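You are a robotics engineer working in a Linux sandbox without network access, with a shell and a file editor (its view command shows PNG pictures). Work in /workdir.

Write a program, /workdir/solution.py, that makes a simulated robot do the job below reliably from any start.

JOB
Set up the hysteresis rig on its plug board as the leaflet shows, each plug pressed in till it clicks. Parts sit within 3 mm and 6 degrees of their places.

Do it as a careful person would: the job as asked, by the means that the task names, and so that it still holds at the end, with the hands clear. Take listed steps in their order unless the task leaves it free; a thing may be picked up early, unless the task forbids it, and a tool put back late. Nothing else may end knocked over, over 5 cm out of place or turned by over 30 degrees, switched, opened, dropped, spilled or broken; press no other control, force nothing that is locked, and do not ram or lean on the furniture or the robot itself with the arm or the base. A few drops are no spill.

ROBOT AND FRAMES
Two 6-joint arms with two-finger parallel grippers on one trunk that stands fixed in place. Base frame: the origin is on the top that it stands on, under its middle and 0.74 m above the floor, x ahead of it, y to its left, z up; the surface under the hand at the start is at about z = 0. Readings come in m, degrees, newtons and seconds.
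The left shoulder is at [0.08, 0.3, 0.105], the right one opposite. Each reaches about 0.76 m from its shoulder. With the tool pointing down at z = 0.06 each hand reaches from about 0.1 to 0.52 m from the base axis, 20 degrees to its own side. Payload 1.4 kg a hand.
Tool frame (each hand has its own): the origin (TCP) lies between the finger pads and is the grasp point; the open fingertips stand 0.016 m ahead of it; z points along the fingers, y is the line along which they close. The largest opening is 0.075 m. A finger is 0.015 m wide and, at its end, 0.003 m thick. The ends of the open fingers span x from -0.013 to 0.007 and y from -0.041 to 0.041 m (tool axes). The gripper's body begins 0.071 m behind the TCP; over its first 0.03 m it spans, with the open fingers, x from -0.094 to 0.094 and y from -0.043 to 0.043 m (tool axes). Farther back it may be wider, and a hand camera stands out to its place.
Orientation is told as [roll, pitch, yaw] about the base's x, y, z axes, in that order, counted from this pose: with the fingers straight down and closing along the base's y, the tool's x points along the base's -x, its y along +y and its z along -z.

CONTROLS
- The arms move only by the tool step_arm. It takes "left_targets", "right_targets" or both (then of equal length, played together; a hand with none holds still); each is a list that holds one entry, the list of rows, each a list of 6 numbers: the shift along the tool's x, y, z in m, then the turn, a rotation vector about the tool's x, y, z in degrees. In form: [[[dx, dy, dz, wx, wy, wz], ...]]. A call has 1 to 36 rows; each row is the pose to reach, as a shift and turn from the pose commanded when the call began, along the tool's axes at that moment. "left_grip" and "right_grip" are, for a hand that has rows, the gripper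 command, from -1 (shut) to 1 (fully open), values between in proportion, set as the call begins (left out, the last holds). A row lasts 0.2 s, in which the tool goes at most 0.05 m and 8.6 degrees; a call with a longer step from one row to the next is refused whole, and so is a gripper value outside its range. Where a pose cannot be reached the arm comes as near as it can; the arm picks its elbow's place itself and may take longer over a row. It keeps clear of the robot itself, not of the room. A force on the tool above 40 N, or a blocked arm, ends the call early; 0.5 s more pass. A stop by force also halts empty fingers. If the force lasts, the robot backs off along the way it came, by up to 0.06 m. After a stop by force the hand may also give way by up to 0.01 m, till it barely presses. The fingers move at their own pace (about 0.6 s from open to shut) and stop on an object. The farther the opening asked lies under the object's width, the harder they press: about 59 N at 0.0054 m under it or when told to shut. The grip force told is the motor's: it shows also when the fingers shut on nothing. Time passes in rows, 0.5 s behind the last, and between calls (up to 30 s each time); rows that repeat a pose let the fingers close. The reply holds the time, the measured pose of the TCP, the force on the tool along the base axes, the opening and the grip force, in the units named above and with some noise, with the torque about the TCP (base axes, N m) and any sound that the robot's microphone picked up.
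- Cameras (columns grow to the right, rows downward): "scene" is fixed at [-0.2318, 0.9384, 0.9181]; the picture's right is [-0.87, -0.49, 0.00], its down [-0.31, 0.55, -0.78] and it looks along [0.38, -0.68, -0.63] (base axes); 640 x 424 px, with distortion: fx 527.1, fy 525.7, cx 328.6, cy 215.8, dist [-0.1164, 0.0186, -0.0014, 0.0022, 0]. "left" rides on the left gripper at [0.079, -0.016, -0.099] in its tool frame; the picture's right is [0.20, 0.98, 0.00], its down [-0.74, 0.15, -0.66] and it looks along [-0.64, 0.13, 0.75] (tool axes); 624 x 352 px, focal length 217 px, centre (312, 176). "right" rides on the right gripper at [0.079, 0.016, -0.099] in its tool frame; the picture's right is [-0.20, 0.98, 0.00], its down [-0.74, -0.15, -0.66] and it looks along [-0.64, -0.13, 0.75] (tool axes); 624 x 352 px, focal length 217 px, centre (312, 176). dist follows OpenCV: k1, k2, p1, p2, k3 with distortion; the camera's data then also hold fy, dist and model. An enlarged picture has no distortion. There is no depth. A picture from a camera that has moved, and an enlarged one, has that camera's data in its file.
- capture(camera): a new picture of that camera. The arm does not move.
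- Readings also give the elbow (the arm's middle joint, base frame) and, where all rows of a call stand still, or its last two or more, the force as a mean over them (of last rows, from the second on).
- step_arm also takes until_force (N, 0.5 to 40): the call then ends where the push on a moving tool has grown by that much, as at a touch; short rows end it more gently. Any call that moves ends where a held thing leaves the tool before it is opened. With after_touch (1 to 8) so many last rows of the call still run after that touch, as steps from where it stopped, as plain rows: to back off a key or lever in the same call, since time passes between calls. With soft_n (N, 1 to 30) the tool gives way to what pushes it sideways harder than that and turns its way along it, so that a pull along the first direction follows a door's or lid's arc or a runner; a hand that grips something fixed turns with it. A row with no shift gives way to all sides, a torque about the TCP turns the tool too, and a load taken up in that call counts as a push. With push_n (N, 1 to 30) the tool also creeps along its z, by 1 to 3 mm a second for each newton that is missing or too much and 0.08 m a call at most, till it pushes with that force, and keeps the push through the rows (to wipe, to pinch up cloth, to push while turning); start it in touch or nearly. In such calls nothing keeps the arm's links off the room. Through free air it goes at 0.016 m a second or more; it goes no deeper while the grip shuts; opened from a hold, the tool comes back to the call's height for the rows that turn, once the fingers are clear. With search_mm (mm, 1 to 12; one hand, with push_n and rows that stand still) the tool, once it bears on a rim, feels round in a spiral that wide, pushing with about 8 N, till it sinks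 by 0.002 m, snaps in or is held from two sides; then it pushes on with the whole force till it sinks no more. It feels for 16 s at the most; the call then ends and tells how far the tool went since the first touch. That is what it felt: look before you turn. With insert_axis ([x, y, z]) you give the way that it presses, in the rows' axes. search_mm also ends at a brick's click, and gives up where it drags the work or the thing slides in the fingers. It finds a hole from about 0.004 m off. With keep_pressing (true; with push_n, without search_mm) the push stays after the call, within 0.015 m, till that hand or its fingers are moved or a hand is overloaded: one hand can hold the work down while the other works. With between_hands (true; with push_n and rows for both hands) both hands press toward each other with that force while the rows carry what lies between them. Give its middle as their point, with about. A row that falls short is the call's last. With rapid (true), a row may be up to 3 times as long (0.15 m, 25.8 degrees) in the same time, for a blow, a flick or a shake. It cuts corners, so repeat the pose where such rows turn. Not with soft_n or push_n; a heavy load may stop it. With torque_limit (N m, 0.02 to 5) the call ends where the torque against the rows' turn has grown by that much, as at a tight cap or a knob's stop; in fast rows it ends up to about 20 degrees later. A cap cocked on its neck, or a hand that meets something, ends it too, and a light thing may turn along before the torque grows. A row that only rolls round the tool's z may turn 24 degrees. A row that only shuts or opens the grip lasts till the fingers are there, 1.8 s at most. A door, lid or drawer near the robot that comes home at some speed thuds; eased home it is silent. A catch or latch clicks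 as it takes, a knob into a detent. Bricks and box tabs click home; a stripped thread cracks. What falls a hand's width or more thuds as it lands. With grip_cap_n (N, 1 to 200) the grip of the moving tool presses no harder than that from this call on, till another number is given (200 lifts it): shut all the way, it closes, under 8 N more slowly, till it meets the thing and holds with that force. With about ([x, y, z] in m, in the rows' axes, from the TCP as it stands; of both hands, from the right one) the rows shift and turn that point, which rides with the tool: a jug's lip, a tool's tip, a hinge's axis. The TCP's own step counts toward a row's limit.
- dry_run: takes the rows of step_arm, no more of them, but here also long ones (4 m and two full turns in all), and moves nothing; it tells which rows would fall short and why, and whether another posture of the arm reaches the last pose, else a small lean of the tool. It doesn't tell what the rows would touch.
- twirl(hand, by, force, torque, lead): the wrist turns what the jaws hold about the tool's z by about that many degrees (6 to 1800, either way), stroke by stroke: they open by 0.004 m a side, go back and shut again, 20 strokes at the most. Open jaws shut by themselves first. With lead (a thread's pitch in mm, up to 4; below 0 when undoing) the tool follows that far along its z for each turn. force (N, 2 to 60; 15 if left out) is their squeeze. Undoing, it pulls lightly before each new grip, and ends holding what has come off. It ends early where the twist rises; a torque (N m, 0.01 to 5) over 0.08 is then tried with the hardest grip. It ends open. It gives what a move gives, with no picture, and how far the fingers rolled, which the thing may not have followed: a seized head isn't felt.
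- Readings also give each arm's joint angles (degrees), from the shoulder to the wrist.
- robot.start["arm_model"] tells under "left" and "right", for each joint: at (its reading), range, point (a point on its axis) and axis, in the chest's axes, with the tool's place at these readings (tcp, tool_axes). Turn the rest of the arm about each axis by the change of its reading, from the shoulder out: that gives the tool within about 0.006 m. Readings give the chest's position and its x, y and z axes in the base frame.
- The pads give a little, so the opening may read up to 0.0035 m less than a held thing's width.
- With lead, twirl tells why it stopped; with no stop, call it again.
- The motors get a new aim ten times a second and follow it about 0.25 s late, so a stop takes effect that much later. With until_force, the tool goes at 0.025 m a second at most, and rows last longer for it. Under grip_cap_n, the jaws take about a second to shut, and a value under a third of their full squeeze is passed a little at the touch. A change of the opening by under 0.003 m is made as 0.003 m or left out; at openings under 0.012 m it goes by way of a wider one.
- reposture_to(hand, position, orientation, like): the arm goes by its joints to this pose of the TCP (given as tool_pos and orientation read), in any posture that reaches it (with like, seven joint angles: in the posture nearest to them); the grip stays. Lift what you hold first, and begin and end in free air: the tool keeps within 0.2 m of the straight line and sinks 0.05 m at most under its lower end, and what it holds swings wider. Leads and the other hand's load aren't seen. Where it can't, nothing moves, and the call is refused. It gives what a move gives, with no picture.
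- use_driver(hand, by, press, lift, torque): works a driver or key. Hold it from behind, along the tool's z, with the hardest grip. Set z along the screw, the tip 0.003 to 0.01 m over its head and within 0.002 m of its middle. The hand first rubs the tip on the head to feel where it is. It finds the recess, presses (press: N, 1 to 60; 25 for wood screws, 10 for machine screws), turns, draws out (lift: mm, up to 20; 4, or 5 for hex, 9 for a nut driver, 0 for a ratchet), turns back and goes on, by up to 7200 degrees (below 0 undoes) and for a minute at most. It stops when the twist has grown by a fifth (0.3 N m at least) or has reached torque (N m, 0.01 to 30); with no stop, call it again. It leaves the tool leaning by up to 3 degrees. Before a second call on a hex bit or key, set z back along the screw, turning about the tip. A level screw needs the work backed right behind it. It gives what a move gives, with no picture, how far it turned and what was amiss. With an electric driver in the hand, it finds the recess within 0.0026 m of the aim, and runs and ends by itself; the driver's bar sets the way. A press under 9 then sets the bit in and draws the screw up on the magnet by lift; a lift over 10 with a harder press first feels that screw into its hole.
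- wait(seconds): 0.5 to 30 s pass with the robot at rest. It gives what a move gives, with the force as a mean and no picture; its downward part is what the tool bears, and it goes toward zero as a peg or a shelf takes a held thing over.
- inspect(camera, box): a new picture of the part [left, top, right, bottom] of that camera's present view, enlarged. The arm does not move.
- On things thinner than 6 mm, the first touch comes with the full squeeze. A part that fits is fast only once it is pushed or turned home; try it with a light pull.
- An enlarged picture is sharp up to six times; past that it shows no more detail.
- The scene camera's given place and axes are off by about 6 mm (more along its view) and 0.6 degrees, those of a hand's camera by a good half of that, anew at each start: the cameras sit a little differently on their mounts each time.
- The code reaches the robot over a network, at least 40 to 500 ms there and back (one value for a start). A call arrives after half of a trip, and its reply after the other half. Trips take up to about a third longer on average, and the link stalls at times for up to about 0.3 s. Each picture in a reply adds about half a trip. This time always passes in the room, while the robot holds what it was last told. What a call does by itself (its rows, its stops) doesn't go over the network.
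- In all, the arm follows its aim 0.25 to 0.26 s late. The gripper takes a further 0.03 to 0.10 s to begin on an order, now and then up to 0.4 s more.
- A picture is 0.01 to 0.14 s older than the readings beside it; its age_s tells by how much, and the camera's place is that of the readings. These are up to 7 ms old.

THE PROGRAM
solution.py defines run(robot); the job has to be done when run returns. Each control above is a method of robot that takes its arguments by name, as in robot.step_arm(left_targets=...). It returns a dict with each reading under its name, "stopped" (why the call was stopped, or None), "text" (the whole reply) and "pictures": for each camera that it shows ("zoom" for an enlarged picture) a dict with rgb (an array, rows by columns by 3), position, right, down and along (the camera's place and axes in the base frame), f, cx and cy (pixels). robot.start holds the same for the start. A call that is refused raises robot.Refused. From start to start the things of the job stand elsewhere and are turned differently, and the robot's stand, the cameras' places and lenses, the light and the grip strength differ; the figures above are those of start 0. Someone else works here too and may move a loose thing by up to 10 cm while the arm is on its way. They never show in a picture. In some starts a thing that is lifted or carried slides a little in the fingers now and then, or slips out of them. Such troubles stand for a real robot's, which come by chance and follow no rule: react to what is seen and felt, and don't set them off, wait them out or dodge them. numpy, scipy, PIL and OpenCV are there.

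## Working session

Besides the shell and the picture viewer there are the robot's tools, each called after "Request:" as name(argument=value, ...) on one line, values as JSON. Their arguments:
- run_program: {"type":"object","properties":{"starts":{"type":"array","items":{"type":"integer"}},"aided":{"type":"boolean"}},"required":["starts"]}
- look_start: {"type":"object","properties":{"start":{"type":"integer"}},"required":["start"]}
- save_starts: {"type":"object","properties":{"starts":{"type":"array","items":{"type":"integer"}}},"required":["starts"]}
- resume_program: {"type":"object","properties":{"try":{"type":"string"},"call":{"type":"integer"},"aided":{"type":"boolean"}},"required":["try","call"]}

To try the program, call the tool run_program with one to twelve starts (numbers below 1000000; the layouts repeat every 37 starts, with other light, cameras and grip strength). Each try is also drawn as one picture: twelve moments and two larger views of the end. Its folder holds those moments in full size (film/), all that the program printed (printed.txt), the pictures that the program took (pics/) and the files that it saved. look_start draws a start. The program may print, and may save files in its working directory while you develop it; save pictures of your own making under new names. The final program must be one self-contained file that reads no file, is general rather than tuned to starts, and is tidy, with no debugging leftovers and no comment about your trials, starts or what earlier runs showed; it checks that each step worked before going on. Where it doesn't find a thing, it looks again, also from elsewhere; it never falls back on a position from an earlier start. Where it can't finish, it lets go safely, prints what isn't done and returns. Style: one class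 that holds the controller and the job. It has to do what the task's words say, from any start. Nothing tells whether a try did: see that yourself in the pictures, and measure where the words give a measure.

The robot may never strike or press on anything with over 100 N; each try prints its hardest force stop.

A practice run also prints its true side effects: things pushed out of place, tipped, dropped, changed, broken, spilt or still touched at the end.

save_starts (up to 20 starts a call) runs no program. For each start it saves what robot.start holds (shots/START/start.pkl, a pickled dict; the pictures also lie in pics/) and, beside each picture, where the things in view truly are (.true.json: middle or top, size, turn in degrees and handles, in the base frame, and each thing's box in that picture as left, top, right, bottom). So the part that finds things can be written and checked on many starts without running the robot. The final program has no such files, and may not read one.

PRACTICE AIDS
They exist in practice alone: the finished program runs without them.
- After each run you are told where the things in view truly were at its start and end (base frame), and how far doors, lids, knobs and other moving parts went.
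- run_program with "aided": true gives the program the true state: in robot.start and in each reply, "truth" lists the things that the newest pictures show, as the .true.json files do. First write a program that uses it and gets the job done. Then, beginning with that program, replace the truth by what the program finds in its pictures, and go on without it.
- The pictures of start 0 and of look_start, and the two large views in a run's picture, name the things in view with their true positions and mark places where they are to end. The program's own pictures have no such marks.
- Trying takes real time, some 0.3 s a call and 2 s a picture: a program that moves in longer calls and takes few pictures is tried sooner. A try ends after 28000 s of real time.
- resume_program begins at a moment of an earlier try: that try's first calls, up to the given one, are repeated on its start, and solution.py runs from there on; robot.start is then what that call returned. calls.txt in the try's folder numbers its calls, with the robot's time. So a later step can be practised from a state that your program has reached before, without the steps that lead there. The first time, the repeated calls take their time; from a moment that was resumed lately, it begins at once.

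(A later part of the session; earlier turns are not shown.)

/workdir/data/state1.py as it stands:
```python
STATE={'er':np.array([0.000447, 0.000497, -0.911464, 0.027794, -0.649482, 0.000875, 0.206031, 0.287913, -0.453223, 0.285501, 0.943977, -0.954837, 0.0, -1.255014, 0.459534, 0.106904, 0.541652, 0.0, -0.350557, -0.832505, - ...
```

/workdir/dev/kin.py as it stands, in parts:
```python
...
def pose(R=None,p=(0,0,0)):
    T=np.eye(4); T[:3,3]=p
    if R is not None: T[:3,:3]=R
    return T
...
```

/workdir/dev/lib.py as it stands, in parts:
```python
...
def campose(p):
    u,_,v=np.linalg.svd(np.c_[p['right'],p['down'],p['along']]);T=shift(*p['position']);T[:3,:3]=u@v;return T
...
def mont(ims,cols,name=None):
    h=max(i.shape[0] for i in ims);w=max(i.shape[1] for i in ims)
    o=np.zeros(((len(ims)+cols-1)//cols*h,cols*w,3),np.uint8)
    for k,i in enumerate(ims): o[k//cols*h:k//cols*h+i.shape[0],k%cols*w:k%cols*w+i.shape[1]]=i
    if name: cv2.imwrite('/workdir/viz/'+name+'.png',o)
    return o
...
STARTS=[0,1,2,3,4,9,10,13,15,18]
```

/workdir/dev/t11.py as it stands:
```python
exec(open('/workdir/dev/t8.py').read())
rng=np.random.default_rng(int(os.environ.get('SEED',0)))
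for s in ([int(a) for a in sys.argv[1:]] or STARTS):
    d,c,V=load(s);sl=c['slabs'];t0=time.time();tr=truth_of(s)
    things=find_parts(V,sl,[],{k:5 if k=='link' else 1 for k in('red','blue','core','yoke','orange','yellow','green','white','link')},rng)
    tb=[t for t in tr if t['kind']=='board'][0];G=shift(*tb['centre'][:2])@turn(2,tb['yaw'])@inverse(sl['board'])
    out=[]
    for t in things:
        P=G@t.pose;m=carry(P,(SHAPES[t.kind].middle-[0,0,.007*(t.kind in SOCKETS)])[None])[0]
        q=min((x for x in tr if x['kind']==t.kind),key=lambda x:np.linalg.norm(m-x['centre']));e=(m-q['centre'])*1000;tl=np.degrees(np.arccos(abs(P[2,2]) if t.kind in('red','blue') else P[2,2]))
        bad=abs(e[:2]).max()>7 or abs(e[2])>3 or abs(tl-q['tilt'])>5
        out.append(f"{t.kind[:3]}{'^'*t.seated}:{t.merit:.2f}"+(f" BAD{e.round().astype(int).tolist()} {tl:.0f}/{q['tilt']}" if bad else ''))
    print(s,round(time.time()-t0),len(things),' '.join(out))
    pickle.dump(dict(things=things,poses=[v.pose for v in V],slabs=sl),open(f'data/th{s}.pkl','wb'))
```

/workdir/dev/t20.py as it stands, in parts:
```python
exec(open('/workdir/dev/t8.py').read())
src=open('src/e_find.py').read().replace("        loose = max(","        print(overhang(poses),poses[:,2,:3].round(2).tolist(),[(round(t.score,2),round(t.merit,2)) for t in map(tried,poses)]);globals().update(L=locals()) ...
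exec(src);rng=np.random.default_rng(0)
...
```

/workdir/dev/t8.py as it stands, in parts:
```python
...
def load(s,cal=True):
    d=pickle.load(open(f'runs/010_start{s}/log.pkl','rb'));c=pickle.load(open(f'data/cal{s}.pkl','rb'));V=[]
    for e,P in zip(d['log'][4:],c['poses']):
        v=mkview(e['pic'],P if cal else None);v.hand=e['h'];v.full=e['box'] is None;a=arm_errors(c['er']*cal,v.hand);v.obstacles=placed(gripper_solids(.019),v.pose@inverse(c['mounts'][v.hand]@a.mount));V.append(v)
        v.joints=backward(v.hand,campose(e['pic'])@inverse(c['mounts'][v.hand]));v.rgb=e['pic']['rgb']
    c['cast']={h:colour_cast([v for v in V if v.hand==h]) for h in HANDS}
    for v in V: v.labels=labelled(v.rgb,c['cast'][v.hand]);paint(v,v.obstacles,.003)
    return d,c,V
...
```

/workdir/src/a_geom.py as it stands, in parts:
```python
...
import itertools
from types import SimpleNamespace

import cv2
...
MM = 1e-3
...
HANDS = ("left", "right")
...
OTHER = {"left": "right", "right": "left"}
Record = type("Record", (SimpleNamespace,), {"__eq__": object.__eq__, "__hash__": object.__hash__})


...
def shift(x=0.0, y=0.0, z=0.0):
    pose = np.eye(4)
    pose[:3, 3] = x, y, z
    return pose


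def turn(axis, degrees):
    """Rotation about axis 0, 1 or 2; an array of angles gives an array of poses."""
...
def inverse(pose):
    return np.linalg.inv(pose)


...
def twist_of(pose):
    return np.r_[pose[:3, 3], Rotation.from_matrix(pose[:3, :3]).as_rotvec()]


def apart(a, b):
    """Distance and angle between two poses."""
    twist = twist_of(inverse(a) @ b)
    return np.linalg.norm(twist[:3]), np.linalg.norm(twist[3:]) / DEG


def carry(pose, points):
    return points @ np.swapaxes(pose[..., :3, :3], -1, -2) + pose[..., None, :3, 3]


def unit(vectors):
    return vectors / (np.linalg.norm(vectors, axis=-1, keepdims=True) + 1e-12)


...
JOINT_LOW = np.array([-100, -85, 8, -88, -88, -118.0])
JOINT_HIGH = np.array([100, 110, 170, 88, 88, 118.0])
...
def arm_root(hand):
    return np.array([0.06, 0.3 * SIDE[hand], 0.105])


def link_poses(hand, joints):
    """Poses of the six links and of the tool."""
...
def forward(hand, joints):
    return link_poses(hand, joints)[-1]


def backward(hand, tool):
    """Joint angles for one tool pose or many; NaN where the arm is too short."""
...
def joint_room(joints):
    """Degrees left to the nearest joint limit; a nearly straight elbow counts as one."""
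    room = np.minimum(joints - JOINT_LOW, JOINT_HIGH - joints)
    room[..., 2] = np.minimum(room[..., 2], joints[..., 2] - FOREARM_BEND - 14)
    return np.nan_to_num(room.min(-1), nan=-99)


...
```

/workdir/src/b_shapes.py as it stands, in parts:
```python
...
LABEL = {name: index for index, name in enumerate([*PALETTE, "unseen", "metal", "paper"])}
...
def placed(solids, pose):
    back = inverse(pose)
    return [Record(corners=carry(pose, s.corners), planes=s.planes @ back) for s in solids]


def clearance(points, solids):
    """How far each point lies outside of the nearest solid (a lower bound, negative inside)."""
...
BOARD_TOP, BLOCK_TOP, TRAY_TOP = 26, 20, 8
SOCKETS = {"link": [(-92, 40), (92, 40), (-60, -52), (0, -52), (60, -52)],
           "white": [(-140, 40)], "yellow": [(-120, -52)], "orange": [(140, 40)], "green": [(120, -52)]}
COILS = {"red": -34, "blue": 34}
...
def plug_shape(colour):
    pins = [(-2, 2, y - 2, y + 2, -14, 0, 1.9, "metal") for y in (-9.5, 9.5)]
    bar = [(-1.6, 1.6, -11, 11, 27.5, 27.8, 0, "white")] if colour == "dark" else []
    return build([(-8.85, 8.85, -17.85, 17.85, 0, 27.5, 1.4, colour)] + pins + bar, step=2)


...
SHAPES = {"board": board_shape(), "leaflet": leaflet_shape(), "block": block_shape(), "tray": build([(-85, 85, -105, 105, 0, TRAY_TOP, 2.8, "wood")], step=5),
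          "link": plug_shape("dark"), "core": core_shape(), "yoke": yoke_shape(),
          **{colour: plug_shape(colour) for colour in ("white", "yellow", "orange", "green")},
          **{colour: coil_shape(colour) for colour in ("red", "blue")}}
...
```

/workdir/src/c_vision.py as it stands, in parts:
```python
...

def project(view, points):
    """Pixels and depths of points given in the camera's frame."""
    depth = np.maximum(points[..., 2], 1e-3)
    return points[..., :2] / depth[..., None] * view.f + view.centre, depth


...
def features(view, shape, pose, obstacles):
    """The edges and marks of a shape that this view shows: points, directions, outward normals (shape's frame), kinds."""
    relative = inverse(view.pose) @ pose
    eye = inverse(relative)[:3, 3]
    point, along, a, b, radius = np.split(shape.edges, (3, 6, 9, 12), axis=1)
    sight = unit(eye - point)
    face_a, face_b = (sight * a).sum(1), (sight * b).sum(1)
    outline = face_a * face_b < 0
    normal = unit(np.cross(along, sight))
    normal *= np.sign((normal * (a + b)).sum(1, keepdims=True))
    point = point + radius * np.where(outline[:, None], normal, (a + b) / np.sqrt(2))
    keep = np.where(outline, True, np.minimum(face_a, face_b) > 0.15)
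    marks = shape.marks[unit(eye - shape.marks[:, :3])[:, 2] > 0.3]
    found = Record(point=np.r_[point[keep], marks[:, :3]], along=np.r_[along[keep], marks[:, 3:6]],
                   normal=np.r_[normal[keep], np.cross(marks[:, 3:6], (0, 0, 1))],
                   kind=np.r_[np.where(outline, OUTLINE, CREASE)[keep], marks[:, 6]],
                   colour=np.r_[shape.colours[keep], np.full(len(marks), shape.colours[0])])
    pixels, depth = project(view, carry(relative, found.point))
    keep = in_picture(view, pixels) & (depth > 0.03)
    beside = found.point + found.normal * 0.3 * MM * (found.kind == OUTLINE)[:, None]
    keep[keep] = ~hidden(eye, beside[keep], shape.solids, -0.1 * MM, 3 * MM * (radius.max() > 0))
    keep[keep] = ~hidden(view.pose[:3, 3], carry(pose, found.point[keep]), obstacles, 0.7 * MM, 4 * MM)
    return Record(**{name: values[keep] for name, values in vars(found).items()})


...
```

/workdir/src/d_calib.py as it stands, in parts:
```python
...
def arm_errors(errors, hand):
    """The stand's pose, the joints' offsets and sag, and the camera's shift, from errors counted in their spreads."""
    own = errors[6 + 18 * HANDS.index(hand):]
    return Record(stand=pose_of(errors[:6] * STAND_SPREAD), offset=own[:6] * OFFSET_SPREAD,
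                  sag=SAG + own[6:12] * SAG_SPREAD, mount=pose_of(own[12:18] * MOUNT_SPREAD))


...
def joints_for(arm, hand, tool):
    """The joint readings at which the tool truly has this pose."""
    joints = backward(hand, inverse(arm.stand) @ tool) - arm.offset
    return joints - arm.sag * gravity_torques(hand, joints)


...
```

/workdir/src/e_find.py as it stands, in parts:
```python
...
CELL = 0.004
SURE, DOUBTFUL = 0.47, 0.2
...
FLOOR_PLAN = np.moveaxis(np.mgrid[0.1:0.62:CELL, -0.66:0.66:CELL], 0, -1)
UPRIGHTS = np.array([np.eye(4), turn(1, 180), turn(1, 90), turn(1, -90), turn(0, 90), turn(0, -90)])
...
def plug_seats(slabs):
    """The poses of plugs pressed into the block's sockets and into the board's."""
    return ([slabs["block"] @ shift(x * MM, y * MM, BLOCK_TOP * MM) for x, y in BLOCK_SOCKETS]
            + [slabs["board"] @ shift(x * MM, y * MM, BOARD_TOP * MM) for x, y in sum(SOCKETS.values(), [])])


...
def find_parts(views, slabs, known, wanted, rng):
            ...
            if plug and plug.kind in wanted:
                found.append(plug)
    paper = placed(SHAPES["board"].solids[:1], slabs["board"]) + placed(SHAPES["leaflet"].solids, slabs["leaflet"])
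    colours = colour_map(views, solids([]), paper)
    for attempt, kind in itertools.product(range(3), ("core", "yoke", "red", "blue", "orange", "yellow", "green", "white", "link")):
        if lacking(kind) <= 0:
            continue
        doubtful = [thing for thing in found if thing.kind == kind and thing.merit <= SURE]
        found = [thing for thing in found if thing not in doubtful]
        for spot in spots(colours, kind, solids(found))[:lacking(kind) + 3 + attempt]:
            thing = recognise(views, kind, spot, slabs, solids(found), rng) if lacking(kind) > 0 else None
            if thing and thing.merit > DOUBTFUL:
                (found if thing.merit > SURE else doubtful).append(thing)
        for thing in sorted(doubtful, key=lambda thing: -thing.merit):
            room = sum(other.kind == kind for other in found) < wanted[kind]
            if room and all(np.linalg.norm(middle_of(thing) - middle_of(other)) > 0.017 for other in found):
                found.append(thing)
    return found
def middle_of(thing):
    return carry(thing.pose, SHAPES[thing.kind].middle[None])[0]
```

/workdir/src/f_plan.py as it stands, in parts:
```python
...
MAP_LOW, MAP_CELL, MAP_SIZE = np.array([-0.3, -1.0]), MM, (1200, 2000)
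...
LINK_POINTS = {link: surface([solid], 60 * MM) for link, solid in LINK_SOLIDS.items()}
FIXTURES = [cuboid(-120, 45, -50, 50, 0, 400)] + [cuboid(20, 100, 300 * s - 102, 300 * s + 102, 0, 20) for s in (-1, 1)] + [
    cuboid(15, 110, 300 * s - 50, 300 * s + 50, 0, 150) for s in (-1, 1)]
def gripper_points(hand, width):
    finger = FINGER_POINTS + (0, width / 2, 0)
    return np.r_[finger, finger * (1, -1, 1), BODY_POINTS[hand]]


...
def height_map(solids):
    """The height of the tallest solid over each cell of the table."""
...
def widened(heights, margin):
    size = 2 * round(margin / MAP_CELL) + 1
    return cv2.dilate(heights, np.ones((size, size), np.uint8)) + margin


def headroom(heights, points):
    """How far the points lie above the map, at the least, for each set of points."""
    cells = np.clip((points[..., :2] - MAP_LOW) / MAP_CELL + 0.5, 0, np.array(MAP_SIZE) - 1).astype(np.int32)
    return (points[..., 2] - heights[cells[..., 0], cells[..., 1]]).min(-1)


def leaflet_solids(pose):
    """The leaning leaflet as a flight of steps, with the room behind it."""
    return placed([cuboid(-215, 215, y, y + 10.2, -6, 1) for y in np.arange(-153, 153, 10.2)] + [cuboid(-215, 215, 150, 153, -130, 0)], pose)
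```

View /workdir/viz/f.png

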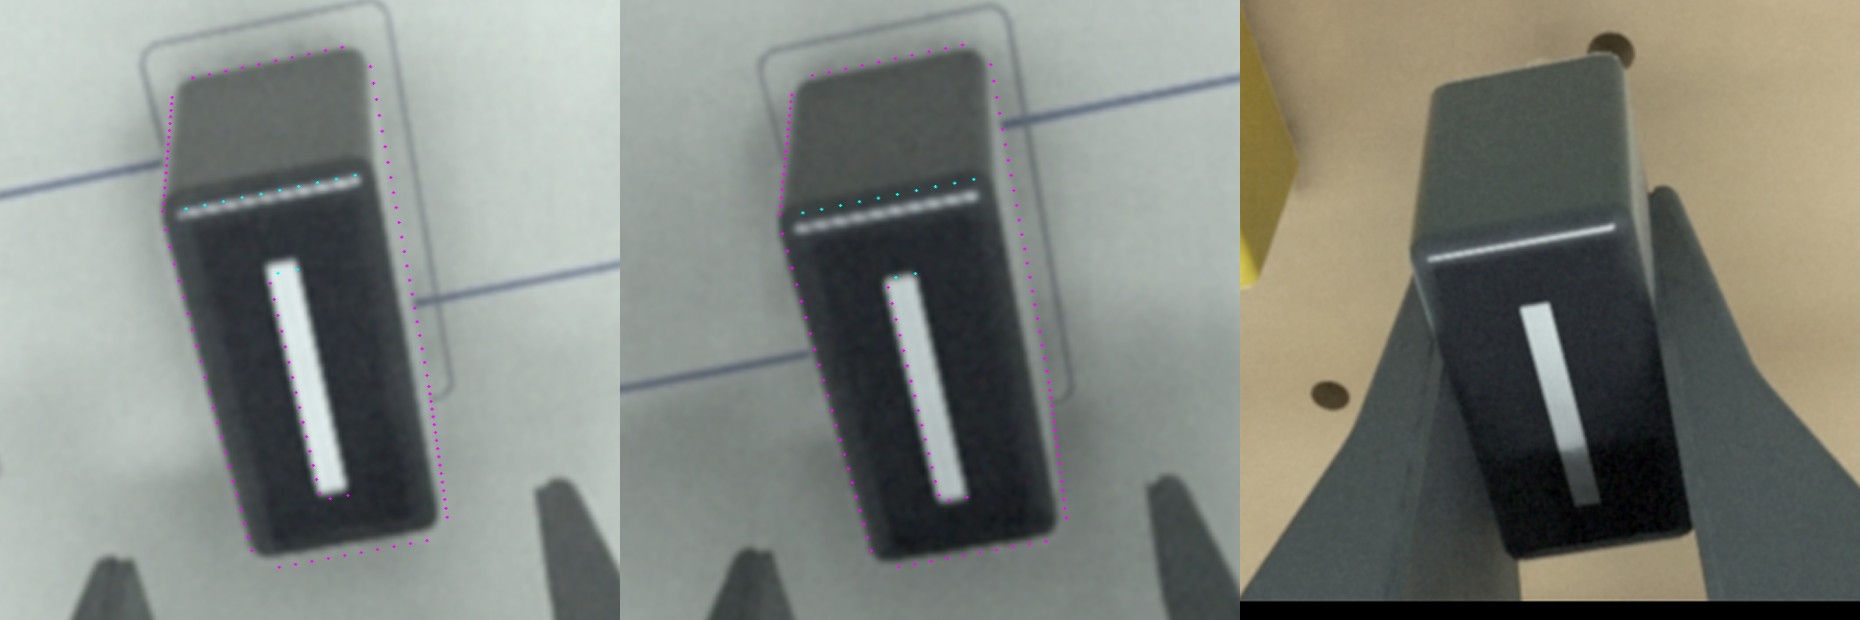

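```bash
cd /workdir; export OMP_NUM_THREADS=1; python3 - <<'E'
p='src/c_vision.py';s=open(p).read()
s=s.replace('''    point = point + radius * np.where(outline[:, None], normal, (a + b) / np.sqrt(2))
    keep = np.where(outline, True, np.minimum(face_a, face_b) > 0.15)
''','''    crease = unit(a * np.where(face_a < GRAZING, 4, 1)[:, None] + b * np.where(face_b < GRAZING, 4, 1)[:, None])
    point = point + radius * np.where(outline[:, None], normal, crease)
    keep = np.maximum(face_a, face_b) > GRAZING
''')
s=s.replace('''def project(view''','''GRAZING = 0.22  # A face seen flatter than this mirrors what lies behind it, so that its far edge does not show.


def project(view''')
open(p,'w').write(s)
p='src/b_shapes.py';s=open(p).read()
s=s.replace("(-1.6, 1.6, -11, 11, 27.5, 27.8, 0,","(-1.25, 1.25, -11.1, 11.1, 28, 28.25, 0,").replace("(-8.85, 8.85, -17.85, 17.85, 0, 27.5, 1.4, colour)","(-9, 9, -18, 18, 0, 28, 1.7, colour)")
open(p,'w').write(s)
E
python3 dev/t22.py | tail -4; cat > dev/t23.py <<'E'
exec(open('/workdir/dev/lib.py').read())
exec(open('data/state1.py').read())
L=pickle.load(open('runs/011_start1/log.pkl','rb'));a=arm_errors(STATE['er'],'right')
for e in L:
    told=forward('right',joints_for(a,'right',e['tool']));print((twist_of(inverse(STATE['mounts']['right'])@inverse(told)@campose(e['pic']))*[1e3,1e3,1e3,57,57,57]).round(1),e['pic'].get('age_s'))
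E
python3 dev/t23.py; (python3 dev/t11.py 0 1 2 3 4 > /tmp/a.txt & python3 dev/t11.py 9 10 13 15 18 > /tmp/b.txt; wait); cat /tmp/a.txt /tmp/b.txt
```

```text
0.72 [ 0.5  0.4 -0.8 -0.6  0.   0.1] 0.7 [ 0.4 -0.   2.   0.5 -0.  -0.4] 0.63 [ 0.5  0.9  2.   0.2 -0.4  0. ] 
0.65 [ 0.4  0.8 -1.4 -0.6 -0.1  0.6] 0.66 [ 0.3  0.3  1.5  0.4 -0.3  0.2] 0.56 [ 0.4  1.2  1.5  0.1 -0.6  0.6] 
0.61 [ 0.3  0.1 -0.4 -0.6 -0.2  0.7] 0.63 [ 0.2 -0.4  2.5  0.4 -0.3  0.3] 0.54 [ 0.3  0.5  2.4  0.2 -0.6  0.7] 
0.44 [ 1.6  4.4 -6.1 -0.5 -1.3  0.6] 0.43 [ 1.4  3.6 -3.  -0.6 -1.2  0.4] 0.42 [-0.5 -2.9  3.6 -4.5 -0.  -0. ] 
[ 1.2  0.2 -0.1 -0.1 -0.1 -0. ] 0.032
[ 0.9  0.6  0.1 -0.1 -0.  -0. ] 0.018
[ 0.8  0.3  0.  -0.1  0.  -0. ] 0.047
[ 1.4  0.2  0.6 -0.1 -0.1 -0.1] 0.028
[ 1.   0.2  0.4 -0.1 -0.  -0. ] 0.039
[ 1.   0.1  0.1 -0.1 -0.  -0. ] 0.03
[ 0.8  0.3  0.2 -0.1 -0.  -0. ] 0.05
[ 1.   0.3  0.  -0.1 -0.  -0.1] 0.042
[ 1.1  0.4  0.1 -0.1 -0.   0. ] 0.048
[ 0.9  0.1  0.3 -0.1  0.  -0.1] 0.041
[ 0.9  0.4  0.3 -0.1 -0.  -0. ] 0.028
[ 1.1  0.3  0.3 -0.1 -0.  -0.1] 0.039
[ 0.9  0.1  0.4 -0.1  0.  -0. ] 0.04
[ 1.2  0.2  0.2 -0.1 -0.   0. ] 0.02
[ 1.   0.5  0.2 -0.   0.  -0. ] 0.034
[ 1.2  0.4  0.2 -0.  -0.  -0.1] 0.051
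[ 0.8  0.4  0.1 -0.1  0.  -0. ] 0.024
[ 0.8  0.4  0.4 -0.1 -0.   0. ] 0.038
[ 0.9  0.5  0.3 -0.1 -0.  -0. ] 0.049
[ 1.1  0.3  0.2 -0.1 -0.1 -0. ] 0.05
[ 1.3  0.3  0.4 -0.1 -0.  -0.1] 0.04
0 13 13 whi^:0.85 lin^:0.74 lin^:0.73 yel^:0.90 gre^:0.82 lin^:0.83 cor:0.77 yok:0.70 red:0.56 blu:0.63 ora:0.68 lin:0.62 lin:0.76
1 10 13 whi^:0.88 lin^:0.65 lin^:0.66 yel^:0.89 lin^:0.79 cor:0.74 yok:0.62 red:0.62 blu:0.60 ora:0.69 gre:0.69 lin:0.61 lin:0.55
2 17 13 lin^:0.79 lin^:0.76 yel^:0.92 ora^:0.92 lin^:0.79 yok:0.69 red:0.61 blu:0.67 gre:0.73 whi:0.55 lin:0.68 lin:0.59 cor:0.82
3 13 13 whi^:0.80 lin^:0.67 lin^:0.71 yel^:0.87 gre^:0.85 lin^:0.82 cor:0.69 yok:0.67 red:0.60 blu:0.63 ora:0.80 lin:0.71 lin:0.78
4 11 13 lin^:0.72 lin^:0.79 gre^:0.86 lin^:0.82 cor:0.79 yok:0.64 red:0.62 blu:0.63 ora:0.72 yel:0.71 whi:0.61 lin:0.48 lin:0.50
9 13 13 lin^:0.72 lin^:0.70 gre^:0.80 lin^:0.82 cor:0.68 yok:0.65 red:0.56 blu:0.51 ora:0.83 yel:0.73 whi:0.59 lin:0.69 lin:0.59
10 10 13 lin^:0.73 whi^:0.80 lin^:0.70 yel^:0.89 ora^:0.95 lin^:0.73 cor:0.76 yok:0.70 red:0.61 blu:0.65 gre:0.70 lin:0.77 lin:0.58
13 22 13 lin^:0.78 whi^:0.74 lin^:0.69 lin^:0.77 ora^:0.91 lin^:0.77 cor:0.83 yok:0.69 red:0.69 blu:0.57 yel:0.71 gre:0.73 lin:0.26 BAD[1, 1, 1] 82/55
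15 11 13 lin^:0.70 whi^:0.83 lin^:0.79 lin^:0.82 cor:0.78 yok:0.61 red:0.57 blu:0.64 ora:0.77 yel:0.64 gre:0.76 lin:0.63 lin:0.59
18 9 13 lin^:0.72 lin^:0.73 yel^:0.86 ora^:0.94 lin^:0.78 cor:0.67 yok:0.68 red:0.56 blu:0.62 gre:0.63 whi:0.61 lin:0.71 lin:0.62
```

```bash
cd /workdir; python3 - <<'E'
p='src/f_plan.py';s=open(p).read()
s+='''

def cloth_heights(colours, solids):
    """Mounds over the large coloured patches that no known thing explains."""
    cells = FLOOR_PLAN.size // 2
    share = colours.shares[:cells, [LABEL[name] for name in ("blue", "yellow", "red", "green")]].max(1)
    covered = ((share > 0.6) & (clearance(colours.points[:cells], solids) > 0.012)).reshape(FLOOR_PLAN.shape[:2]).astype(np.uint8)
    covered = cv2.morphologyEx(cv2.morphologyEx(covered, cv2.MORPH_CLOSE, np.ones((3, 3))), cv2.MORPH_OPEN, np.ones((7, 7)))
    inside = cv2.distanceTransform(covered, cv2.DIST_L2, 3) * CELL
    corner = (FLOOR_PLAN[0, 0] - MAP_LOW) / MAP_CELL
    scale = np.array([[CELL / MAP_CELL, 0, corner[1]], [0, CELL / MAP_CELL, corner[0]]])
    return cv2.warpAffine(np.minimum(1.5 * inside, 0.1), scale, MAP_SIZE[::-1])


def arm_is_clear(heights, hand, joints, tool_points):
    """For each row of joint angles: is the arm, with these points of the tool's frame, above the map and off itself?"""
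    links = link_poses(hand, joints)
    points = carry(links[-1], tool_points)
    upper_arm = abs(carry(inverse(links[1]), points[:, ::3]) - (0, 0, 0.13)) < (0.055, 0.055, 0.19)
    return ((headroom(heights, points) > 0) & (headroom(heights, carry(links[3], LINK_POINTS[3])) > 0)
            & (headroom(heights, carry(links[2], LINK_POINTS[2])) > 0) & ~upper_arm.all(2).any(1))


def route(near_map, far_map, hand, start, goal, tool_points, rng):
    """Joint waypoints to the goal that keep well above the map, and just above it close to both ends; or None."""
    ends = forward(hand, np.array([start, goal]))

    def free(a, b):
        joints = np.linspace(a, b, int(abs(b - a).max() / 1.5) + 3)[1:]
        probes = carry(forward(hand, joints), tool_points[::40])
        close = np.linalg.norm(probes[:, None] - carry(ends, tool_points[::40]), axis=3).max(2).min(1) < 0.04
        return all(arm_is_clear(heights, hand, joints[rows], tool_points).all()
                   for heights, rows in ((near_map, close), (far_map, ~close)) if rows.any())

    def length(*joints):
        return sum(np.linalg.norm((b - a) * (1, 1.5, 1, 0.6, 0.5, 0.3)) for a, b in zip(joints, joints[1:]))

    if free(start, goal):
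        return [goal]
    for spread in (3, 8, 20):
        vias = start + rng.uniform(-0.3, 1.3, (90, 1)).clip(0, 1) * (goal - start) + rng.normal(0, spread, (90, 6))
        vias[:, 1:3] -= rng.uniform(0, 12 + spread, (90, 1)) * (1, 0.3)
        vias = vias.clip(JOINT_LOW + 4, JOINT_HIGH - 4)
        vias = vias[(joint_room(vias) > 3) & arm_is_clear(far_map, hand, vias, tool_points)]
        firsts, lasts = [via for via in vias if free(start, via)], [via for via in vias if free(via, goal)]
        for a, b in sorted(itertools.product(firsts, lasts), key=lambda pair: length(start, *pair, goal))[:150]:
            if free(a, b):
                return [a, b, goal]
    return None


# ---------------------------------------------------------------- grasps and transfers

FINGER_GAP = 5 * MM
BACK_OFF = 0.045
ENTRY = {"core": 12 * MM, "yoke": 7 * MM, **dict.fromkeys(COILS, 50 * MM), **dict.fromkeys(SOCKETS, 14 * MM)}
# A grip is the axis along which the fingers close, the point that they close on, the width, the depths and a cost.
PLUG_GRIPS = [(0, (0, 0, 14.5), 18, (6.5, 10), 0), (1, (0, 0, 14.5), 36, (6.5, 10, 13.5), 0.1)]
COIL_GRIPS = [(axis, (0, 0, 8), 43, (4, 10), 0) for axis in (0, 1)]
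GRIPS = {**dict.fromkeys(SOCKETS, PLUG_GRIPS), **dict.fromkeys(COILS, COIL_GRIPS),
         "core": [(1, (0, 0, 13), 20, (9,), 0), (2, (0, 0, 10), 20, (9,), 0.5)]
         + [(axis, (x, 0, 53), 20, (5, 9, 13), 0.6) for axis in (0, 1) for x in (-34, 34)],
         "yoke": [(1, (0, 0, 11), 20, (6, 10), 0), (2, (0, 0, 10), 20, (6, 10), 0.3)]}


def grasps_of(kind):
    """The tool's poses in the part's frame in which the hand fits round it, with their widths and costs."""
    rows = []
    for axis, point, width, depths, cost in GRIPS[kind]:
        closing = (turn(2, -90), np.eye(4), turn(0, 90))[axis]
        points = np.concatenate([gripper_points(hand, width * MM + 2 * FINGER_GAP) for hand in HANDS])
        for depth, angle, flip in itertools.product(depths, range(0, 360, 10), (0, 180)):
            tool = shift(*np.array(point) * MM) @ closing @ turn(1, angle) @ turn(2, flip) @ shift(z=-depth * MM)
            if clearance(carry(tool, points), SHAPES[kind].solids).min() > 3 * MM:
                rows.append((tool, width * MM, cost + 0.05 * (depth - depths[0])))
    return Record(**dict(zip(("tool", "width", "cost"), map(np.array, zip(*rows)))))


def handling_costs(maps, arm, hand, grasps, poses, lifts):
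    """What it costs to take up or set down a part in each pose with each grasp; infinite where it cannot be done."""
    costs = np.full((len(poses), len(grasps.tool)), np.inf)
    downward = -poses[:, 2, :3] @ grasps.tool[:, :3, 2].T
    for width in np.unique(grasps.width):
        i, j = np.nonzero((downward > 0.55) & (grasps.width == width))
        tools = poses[i] @ grasps.tool[j]
        points = gripper_points(hand, width + 2 * FINGER_GAP)
        keep = headroom(maps[0], carry(tools, points[::9])) > 0
        i, j, tools = i[keep], j[keep], tools[keep]
        lifted = tools.copy()
        lifted[:, 2, 3] += lifts[i]
        joints = backward(hand, inverse(arm.stand) @ np.array([tools, lifted, tools @ shift(z=-BACK_OFF)])) - arm.offset
        room = joint_room(joints).min(0)
        keep = (room > 3) & (abs(joints - joints[0]).max((0, 2)) < 45)
        for stage in (0, 2):
            keep[keep] = arm_is_clear(maps[0], hand, joints[stage, keep], points)
        i, j, tools, room = i[keep], j[keep], tools[keep], room[keep]
        cramped = sum(headroom(heights, carry(tools, points)) < 0 for heights in maps[1:])
        costs[i, j] = 1 + grasps.cost[j] + (1 - downward[i, j]) + 0.06 * np.maximum(12 - room, 0) + 0.35 * cramped
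    return costs


def resting_places(kind, heights, centre, count, rng):
    """Poses in which the part can be set down on flat, free ground: near the centre or between the arms."""
    shape = SHAPES[kind]
    rests = UPRIGHTS[[2, 2, 4] if kind in SOCKETS else [0, 0, 4] if kind == "core" else [0]]
    trials = 8 * count
    spots = np.where(rng.random((trials, 1)) < 0.5, rng.normal(centre[:2], 0.13, (trials, 2)), rng.normal((0.28, 0), 0.1, (trials, 2)))
    poses = turn(2, rng.uniform(0, 360, trials)) @ rests[rng.integers(0, len(rests), trials)] @ shift(*-shape.middle)
    poses[:, :2, 3] += spots
    around = carry(poses, shape.middle + (shape.outline - shape.middle) + 9 * MM * np.sign(shape.outline - shape.middle))
    cells = np.clip((around[..., :2] - MAP_LOW) / MAP_CELL, 0, np.array(MAP_SIZE) - 1).astype(int)
    ground = heights[cells[..., 0], cells[..., 1]]
    level = np.isin((ground[:, 0] / MM).round(), (0, TRAY_TOP, BOARD_TOP)) & (np.ptp(ground, axis=1) < 0.1 * MM)
    poses[:, 2, 3] += ground[:, 0] - carry(poses, shape.outline)[..., 2].min(1)
    return poses[level & (abs(spots - (0.3, 0)) < (0.17, 0.5)).all(1)][:count]


def costs_to_go(costs, goals, extra):
    """From each pose, the least cost of the transfers to one of the first poses, which are the goals."""
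    to_go = np.where(np.arange(len(costs)) < goals, 0, np.inf)
    for _ in range(4):
        held = (costs + (to_go + extra)[:, None]).min(0)
        to_go = np.minimum(to_go, (costs + held).min(1))
    return to_go, held
'''
open(p,'w').write(s)
p='src/e_find.py';s=open(p).read()
s=s.replace("        found = [thing for thing in found if thing not in doubtful]\n","        found = [thing for thing in found if thing.kind != kind or thing.merit > SURE]\n")
open(p,'w').write(s)
p='src/a_geom.py';s=open(p).read()
s=s.replace("from types import SimpleNamespace\n","from types import SimpleNamespace as Record\n").replace('''Record = type("Record", (SimpleNamespace,), {"__eq__": object.__eq__, "__hash__": object.__hash__})\n''','')
open(p,'w').write(s)
E
cat > dev/p1.py <<'E'
exec(open('/workdir/dev/t8.py').read())
rng=np.random.default_rng(0);t0=time.time();GR={k:grasps_of(k) for k in('link','red','core','yoke')};print({k:len(g.tool) for k,g in GR.items()},time.time()-t0)
GR.update({k:GR['link'] for k in SOCKETS},blue=GR['red'])
def goals_of(kind):
    if kind in SOCKETS: return [shift(x*MM,y*MM,.026) for x,y in SOCKETS[kind]]
    return [shift(COILS.get(kind,0)*MM,.04,.026+{'core':0,'yoke':.07}.get(kind,.04))]
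for s in ([int(a) for a in sys.argv[1:]] or STARTS):
    c=pickle.load(open(f'data/cal{s}.pkl','rb'));t=pickle.load(open(f'data/th{s}.pkl','rb'));sl=c['slabs'];parts=t['things'];arms={h:arm_errors(c['er'],h) for h in HANDS};out=[];t0=time.time()
    for p in parts: p.done=False
    def plan(part,goal,count):
        solids=FIXTURES+leaflet_solids(sl['leaflet'])+[x for n in('board','block','tray') for x in placed(SHAPES[n].solids,sl[n])]+[x for p in parts if p is not part for x in placed(SHAPES[p.kind].solids,p.pose)]
        H=height_map(solids);maps=[widened(H,m*MM) for m in(1,3,6)]
        G=[sl['board']@goal@turn(2,a) for a in range(0,360,90 if part.kind in COILS else 180)]
        seats=[x@turn(2,a) for x in plug_seats(sl)[:9] for a in(0,180) if count and part.kind in SOCKETS and all(apart(x,p.pose)[0]>.03 for p in parts if p is not part)]
        rest=list(resting_places(part.kind,H,middle_of(part),count,rng)) if count else []
        P=np.array(G+seats+rest+[part.pose]);lifts=np.full(len(P),.03);lifts[:len(G)]=ENTRY[part.kind]+.018
        C=np.concatenate([handling_costs(maps,arms[h],h,GR[part.kind],P,lifts) for h in HANDS],1)
        extra=np.r_[np.zeros(len(G)),np.full(len(seats),1.),np.full(len(rest),.5),np.inf]
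        V,held=costs_to_go(C,len(G),extra);i=len(P)-1;txt=''
        if not np.isfinite(V[-1]): return np.inf,f'[start {np.isfinite(C[-1]).sum()} goal {np.isfinite(C[:len(G)]).sum()}]'
        while i>=len(G):
            g=(C[i]+held).argmin();n=len(GR[part.kind].tool);T=GR[part.kind].tool[g%n];k=(C[:,g]+V+extra).argmin()
            tl=lambda i:round(np.degrees(np.arccos(np.clip(-(P[i]@T)[2,2],-1,1))))
            txt+=f"{'LR'[g//n]}{'xyz'[abs(T[:3,1]).argmax()]}{tl(i)}/{tl(k)}"+('' if k<len(G) else 'S ' if k<len(G)+len(seats) else '_ ');i=k
        return V[-1],txt
    for step in(['link'],['white','yellow','orange','green'],['core'],['red'],['blue'],['yoke']):
        todo=[(k,g) for k in step for g in goals_of(k)];todo.sort(key=lambda e:-np.linalg.norm((sl['board']@e[1])[:2,3]-arm_root('right')[:2]))
        for k,g in todo:
            cands=[p for p in parts if p.kind==k and not p.done]
            if not cands: continue
            for count in(0,250,800):
                res=[plan(p,g,count) for p in cands];b=int(np.argmin([r[0] for r in res]))
                if np.isfinite(res[b][0]): break
            p=cands[b];out.append(f"{k[:3]}{'^'*p.seated}:{res[b][0]:.1f} {res[b][1]}");p.pose=sl['board']@g;p.done=True
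    print(s,round(time.time()-t0),' | '.join(out),flush=True)
E
export OMP_NUM_THREADS=1; (python3 dev/p1.py 0 1 2 3 4 > /tmp/a.txt 2>&1 & python3 dev/p1.py 9 10 13 15 18 > /tmp/b.txt 2>&1; wait); cat /tmp/a.txt /tmp/b.txt
```

```text
{'link': 360, 'red': 288, 'core': 712, 'yoke': 110} 0.5412750244140625
0 8 lin^:2.7 Ry20/20 | lin^:2.4 Rx10/10 | lin^:2.4 Rx10/10 | lin:inf [start 2 goal 102] | lin:inf [start 8 goal 144] | yel^:3.2 Ry29/30 | whi^:2.4 Rx11/10 | gre^:2.4 Rx10/10 | ora:inf [start 0 goal 116] | cor:3.2 Lx10/10 | red:2.1 Lx15/20 | blu:2.1 Ly9/10 | yok:2.1 Ly20/20
1 6 lin^:2.5 Rx20/20 | lin^:2.4 Rx10/10 | lin^:2.4 Rx0/0 | lin:8.1 Ry1/0_ Ry40/50 | lin:inf [start 0 goal 130] | whi^:2.5 Rx21/20 | yel^:2.4 Rx10/10 | ora:7.6 Ry0/0_ Ry50/40 | gre:7.6 Ry1/0_ Ry50/40 | cor:3.5 Ly30/30 | red:2.4 Lx29/30 | blu:4.6 Ly5/10_ Rx20/20 | yok:2.8 Ry14/20
2 8 lin^:3.2 Ry30/30 | lin^:2.5 Rx10/10 | lin^:2.4 Rx10/10 | lin:inf [start 0 goal 74] | lin:inf [start 1 goal 102] | whi:12.0 Ry1/0_ Ry50/40S Ly40/40 | yel^:3.2 Ry30/30 | ora^:2.4 Rx1/0 | gre:inf [start 0 goal 110] | cor:3.2 Lx10/10 | red:2.1 Ly8/10 | blu:2.1 Lx19/20 | yok:3.1 Ly27/20
3 6 lin^:2.6 Rx10/10 | lin^:2.4 Rx0/0 | lin^:2.4 Rx0/0 | lin:11.4 Ry0/0_ Ry50/40S Rx0/0 | lin:inf [start 3 goal 136] | whi^:2.5 Rx21/20 | yel^:2.4 Rx10/10 | ora:inf [start 5 goal 106] | gre^:2.4 Rx1/0 | cor:3.4 Lx20/20 | red:2.3 Lx29/30 | blu:2.4 Lx33/40 | yok:4.6 Ly0/0_ Ry20/20
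4 5 lin:2.7 Ly22/20 | lin:2.5 Rx18/20 | lin^:2.4 Rx10/10 | lin^:2.4 Rx10/10 | lin^:2.4 Rx1/0 | whi:6.5 Rx1/0S Ly30/30 | yel:inf [start 0 goal 126] | ora:inf [start 0 goal 88] | gre^:2.4 Rx1/0 | cor:3.3 Ly20/20 | red:2.1 Ly20/20 | blu:2.3 Ly28/30 | yok:2.3 Ly30/30
{'link': 360, 'red': 288, 'core': 712, 'yoke': 110} 0.5118098258972168
9 8 lin^:2.7 Lx10/10 | lin^:3.2 Ly30/30 | lin^:3.2 Ry30/30 | lin:8.2 Ry9/10_ Ry40/50 | lin:inf [start 0 goal 138] | whi:inf [start 11 goal 92] | yel:inf [start 0 goal 96] | ora:4.0 Ry9/50 | gre^:2.4 Rx10/10 | cor:2.7 Ly10/10 | red:2.0 Ly8/10 | blu:2.1 Lx3/20 | yok:2.1 Ly10/10
10 14 lin^:3.4 Ly40/40 | lin^:2.7 Rx10/10 | lin^:2.5 Rx10/10 | lin:inf [start 4 goal 46] | lin:inf [start 0 goal 102] | gre:inf [start 4 goal 56] | ora^:3.0 Ry20/20 | yel^:2.4 Rx10/10 | whi^:2.4 Rx1/0 | cor:inf [start 0 goal 296] | red:2.1 Lx19/20 | blu:2.0 Ly8/10 | yok:2.2 Ly6/10
13 6 lin^:2.5 Rx20/20 | lin^:2.4 Rx0/0 | lin^:2.4 Rx0/0 | lin^:2.4 Rx1/0 | lin:inf [start 1 goal 164] | whi^:2.5 Rx21/20 | yel:inf [start 18 goal 122] | ora^:2.4 Rx1/0 | gre:11.7 Ry9/10_ Ly0/0_ Ry50/40 | cor:13.7 Lx10/10_ Rx40/50_ Ly20/20 | red:2.2 Ly19/20 | blu:2.2 Ly13/30 | yok:2.6 Ry26/20
15 8 lin^:2.8 Rx20/20 | lin^:2.4 Rx10/10 | lin^:2.4 Rx1/0 | lin:8.6 Ry20/20_ Ry40/50 | lin:inf [start 3 goal 132] | whi^:3.2 Ry31/30 | yel:inf [start 8 goal 144] | ora:7.6 Ry1/0_ Ly40/50 | gre:7.8 Ry4/30_ Ry50/40 | cor:12.2 Lx0/0_ Lx40/50_ Ly10/10 | red:2.1 Ly12/20 | blu:2.2 Lx19/20 | yok:2.1 Ly20/20
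18 8 lin^:3.2 Ly30/30 | lin^:2.8 Rx20/20 | lin^:2.4 Rx10/10 | lin:inf [start 1 goal 122] | lin:inf [start 0 goal 110] | whi:3.6 Ry3/50 | yel^:3.2 Rx20/20 | ora^:2.4 Rx10/10 | gre:7.3 Ry2/50S Rx0/0 | cor:3.3 Lx20/20 | red:2.2 Ly17/30 | blu:2.3 Ly29/30 | yok:5.4 Ly4/10_ Ly20/20
```

```bash
cd /workdir; export OMP_NUM_THREADS=1; cat > dev/p2.py <<'E'
exec(open('/workdir/dev/t8.py').read())
GR={k:grasps_of(k) for k in('link','red','core','yoke')};GR.update({k:GR['link'] for k in SOCKETS},blue=GR['red']);ims=[]
for s in STARTS:
    c=pickle.load(open(f'data/cal{s}.pkl','rb'));t=pickle.load(open(f'data/th{s}.pkl','rb'));sl=c['slabs'];parts=t['things'];arms={h:arm_errors(c['er'],h) for h in HANDS}
    base=FIXTURES+leaflet_solids(sl['leaflet'])+[x for n in('board','block','tray') for x in placed(SHAPES[n].solids,sl[n])]
    H=height_map(base+[x for p in parts for x in placed(SHAPES[p.kind].solids,p.pose)]);im=cv2.applyColorMap((np.sqrt(H[300:950,400:1600]/.25).clip(0,1)*255).astype('u1'),cv2.COLORMAP_TURBO)[::-1,::-1];ims.append(cv2.resize(im,None,fx=.5,fy=.5,interpolation=cv2.INTER_AREA));cv2.putText(ims[-1],str(s),(3,25),0,1,(255,255,255),2)
    for part in parts:
        if part.seated or part.kind in('red','blue','yoke'): continue
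        h='left' if part.kind=='core' else 'right';g=GR[part.kind]
        H=widened(height_map(base+[x for p in parts if p is not part for x in placed(SHAPES[p.kind].solids,p.pose)]),MM)
        T=part.pose@g.tool;ok=T[:,2,2]<-.55;n=[ok.sum()]
        pts=np.array([carry(t,gripper_points(h,w+.01)) for t,w in zip(T,g.width)])
        ok&=pts[...,2].min(1)>.001;n.append(ok.sum());ok&=headroom(H,pts)>0;n.append(ok.sum())
        for X in(T,shift(z=.03)@T,T@shift(z=-.045)): ok&=joint_room(joints_for(arms[h],h,X))>3;n.append(ok.sum())
        C=handling_costs([H],arms[h],h,g,part.pose[None],np.array([.03]));n.append(np.isfinite(C).sum())
        if n[-1]<6: print(s,part.kind,(middle_of(part)*1000).round(),part.pose[:3,2].round(1),np.array(n))
mont(ims,3,'f')
E
python3 dev/p2.py
```

```text
0 orange [ 367. -103.    8.] [0.8 0.6 0. ] [66 22  0  0  0  0  0]
0 link [ 185. -293.    8.] [-0.8  0.6  0. ] [66 16  7  6  6  6  2]
1 orange [ 348. -280.    8.] [0. 1. 0.] [66 24  7  7  7  7  2]
1 green [ 417. -278.    8.] [0.2 1.  0. ] [66 26  6  6  6  6  2]
1 link [ 261. -527.    6.] [ 0.3 -1.   0. ] [66 11  8  4  4  3  4]
1 link [ 506. -330.    7.] [ 1.  -0.1 -0. ] [66 14  3  1  1  1  0]
2 green [ 398. -349.    8.] [-1.  -0.2 -0. ] [66 18  0  0  0  0  0]
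2 link [ 169. -337.    7.] [-0.9 -0.4 -0. ] [66 14  0  0  0  0  0]
2 link [ 217. -118.    8.] [0. 1. 0.] [66 18 10  4  4  4  1]
3 orange [ 473. -441.    8.] [ 0.9 -0.4  0. ] [66 20  8  2  2  2  3]
3 link [ 490. -347.    8.] [ 0.9 -0.4 -0. ] [66 18  3  2  2  2  3]
4 orange [ 418. -140.   15.] [0.  0.8 0.6] [84 54 26 18 18 18  0]
4 yellow [ 177. -277.    7.] [-1.  -0.3  0. ] [66 16  1  0  0  0  0]
9 yellow [ 218. -210.    7.] [ 0. -1.  0.] [66 14  0  0  0  0  0]
9 link [469. -75.   7.] [ 0.  1. -0.] [66 14  0  0  0  0  0]
10 core [505. 378.   9.] [ 1.   0.1 -0. ] [116  47  45  12  12  12   0]
10 green [ 435. -170.   13.] [-0.1  0.9  0.4] [72 52 17 17 17 14  4]
10 link [ 281. -401.    8.] [-0.4 -0.9 -0. ] [66 16 12 12 12 12  4]
10 link [ 487. -238.    9.] [-0.  1.  0.] [66 21  0  0  0  0  0]
13 core [448. 158.   9.] [ 1.  -0.3  0. ] [116  40  37  12  12   9   2]
13 green [ 419. -250.    8.] [-0.1  1.  -0. ] [66 22  3  3  3  3  1]
13 link [ 273. -232.   15.] [-0.1  1.   0.1] [66 55 14 14 14 13  1]
15 green [ 242. -183.   18.] [0.  0.8 0.6] [80 55 22 11 11 11  5]
15 link [ 434. -310.    9.] [ 1.  0. -0.] [66 20  3  3  3  3  3]
15 link [ 430. -240.    9.] [ 1.  0. -0.] [66 22  5  3  3  3  5]
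18 link [ 196. -299.    7.] [-1.  -0.1 -0. ] [66 14  5  2  2  2  1]
18 link [ 493. -157.    6.] [ 1.  -0.1  0. ] [66 12  0  0  0  0  0]
```

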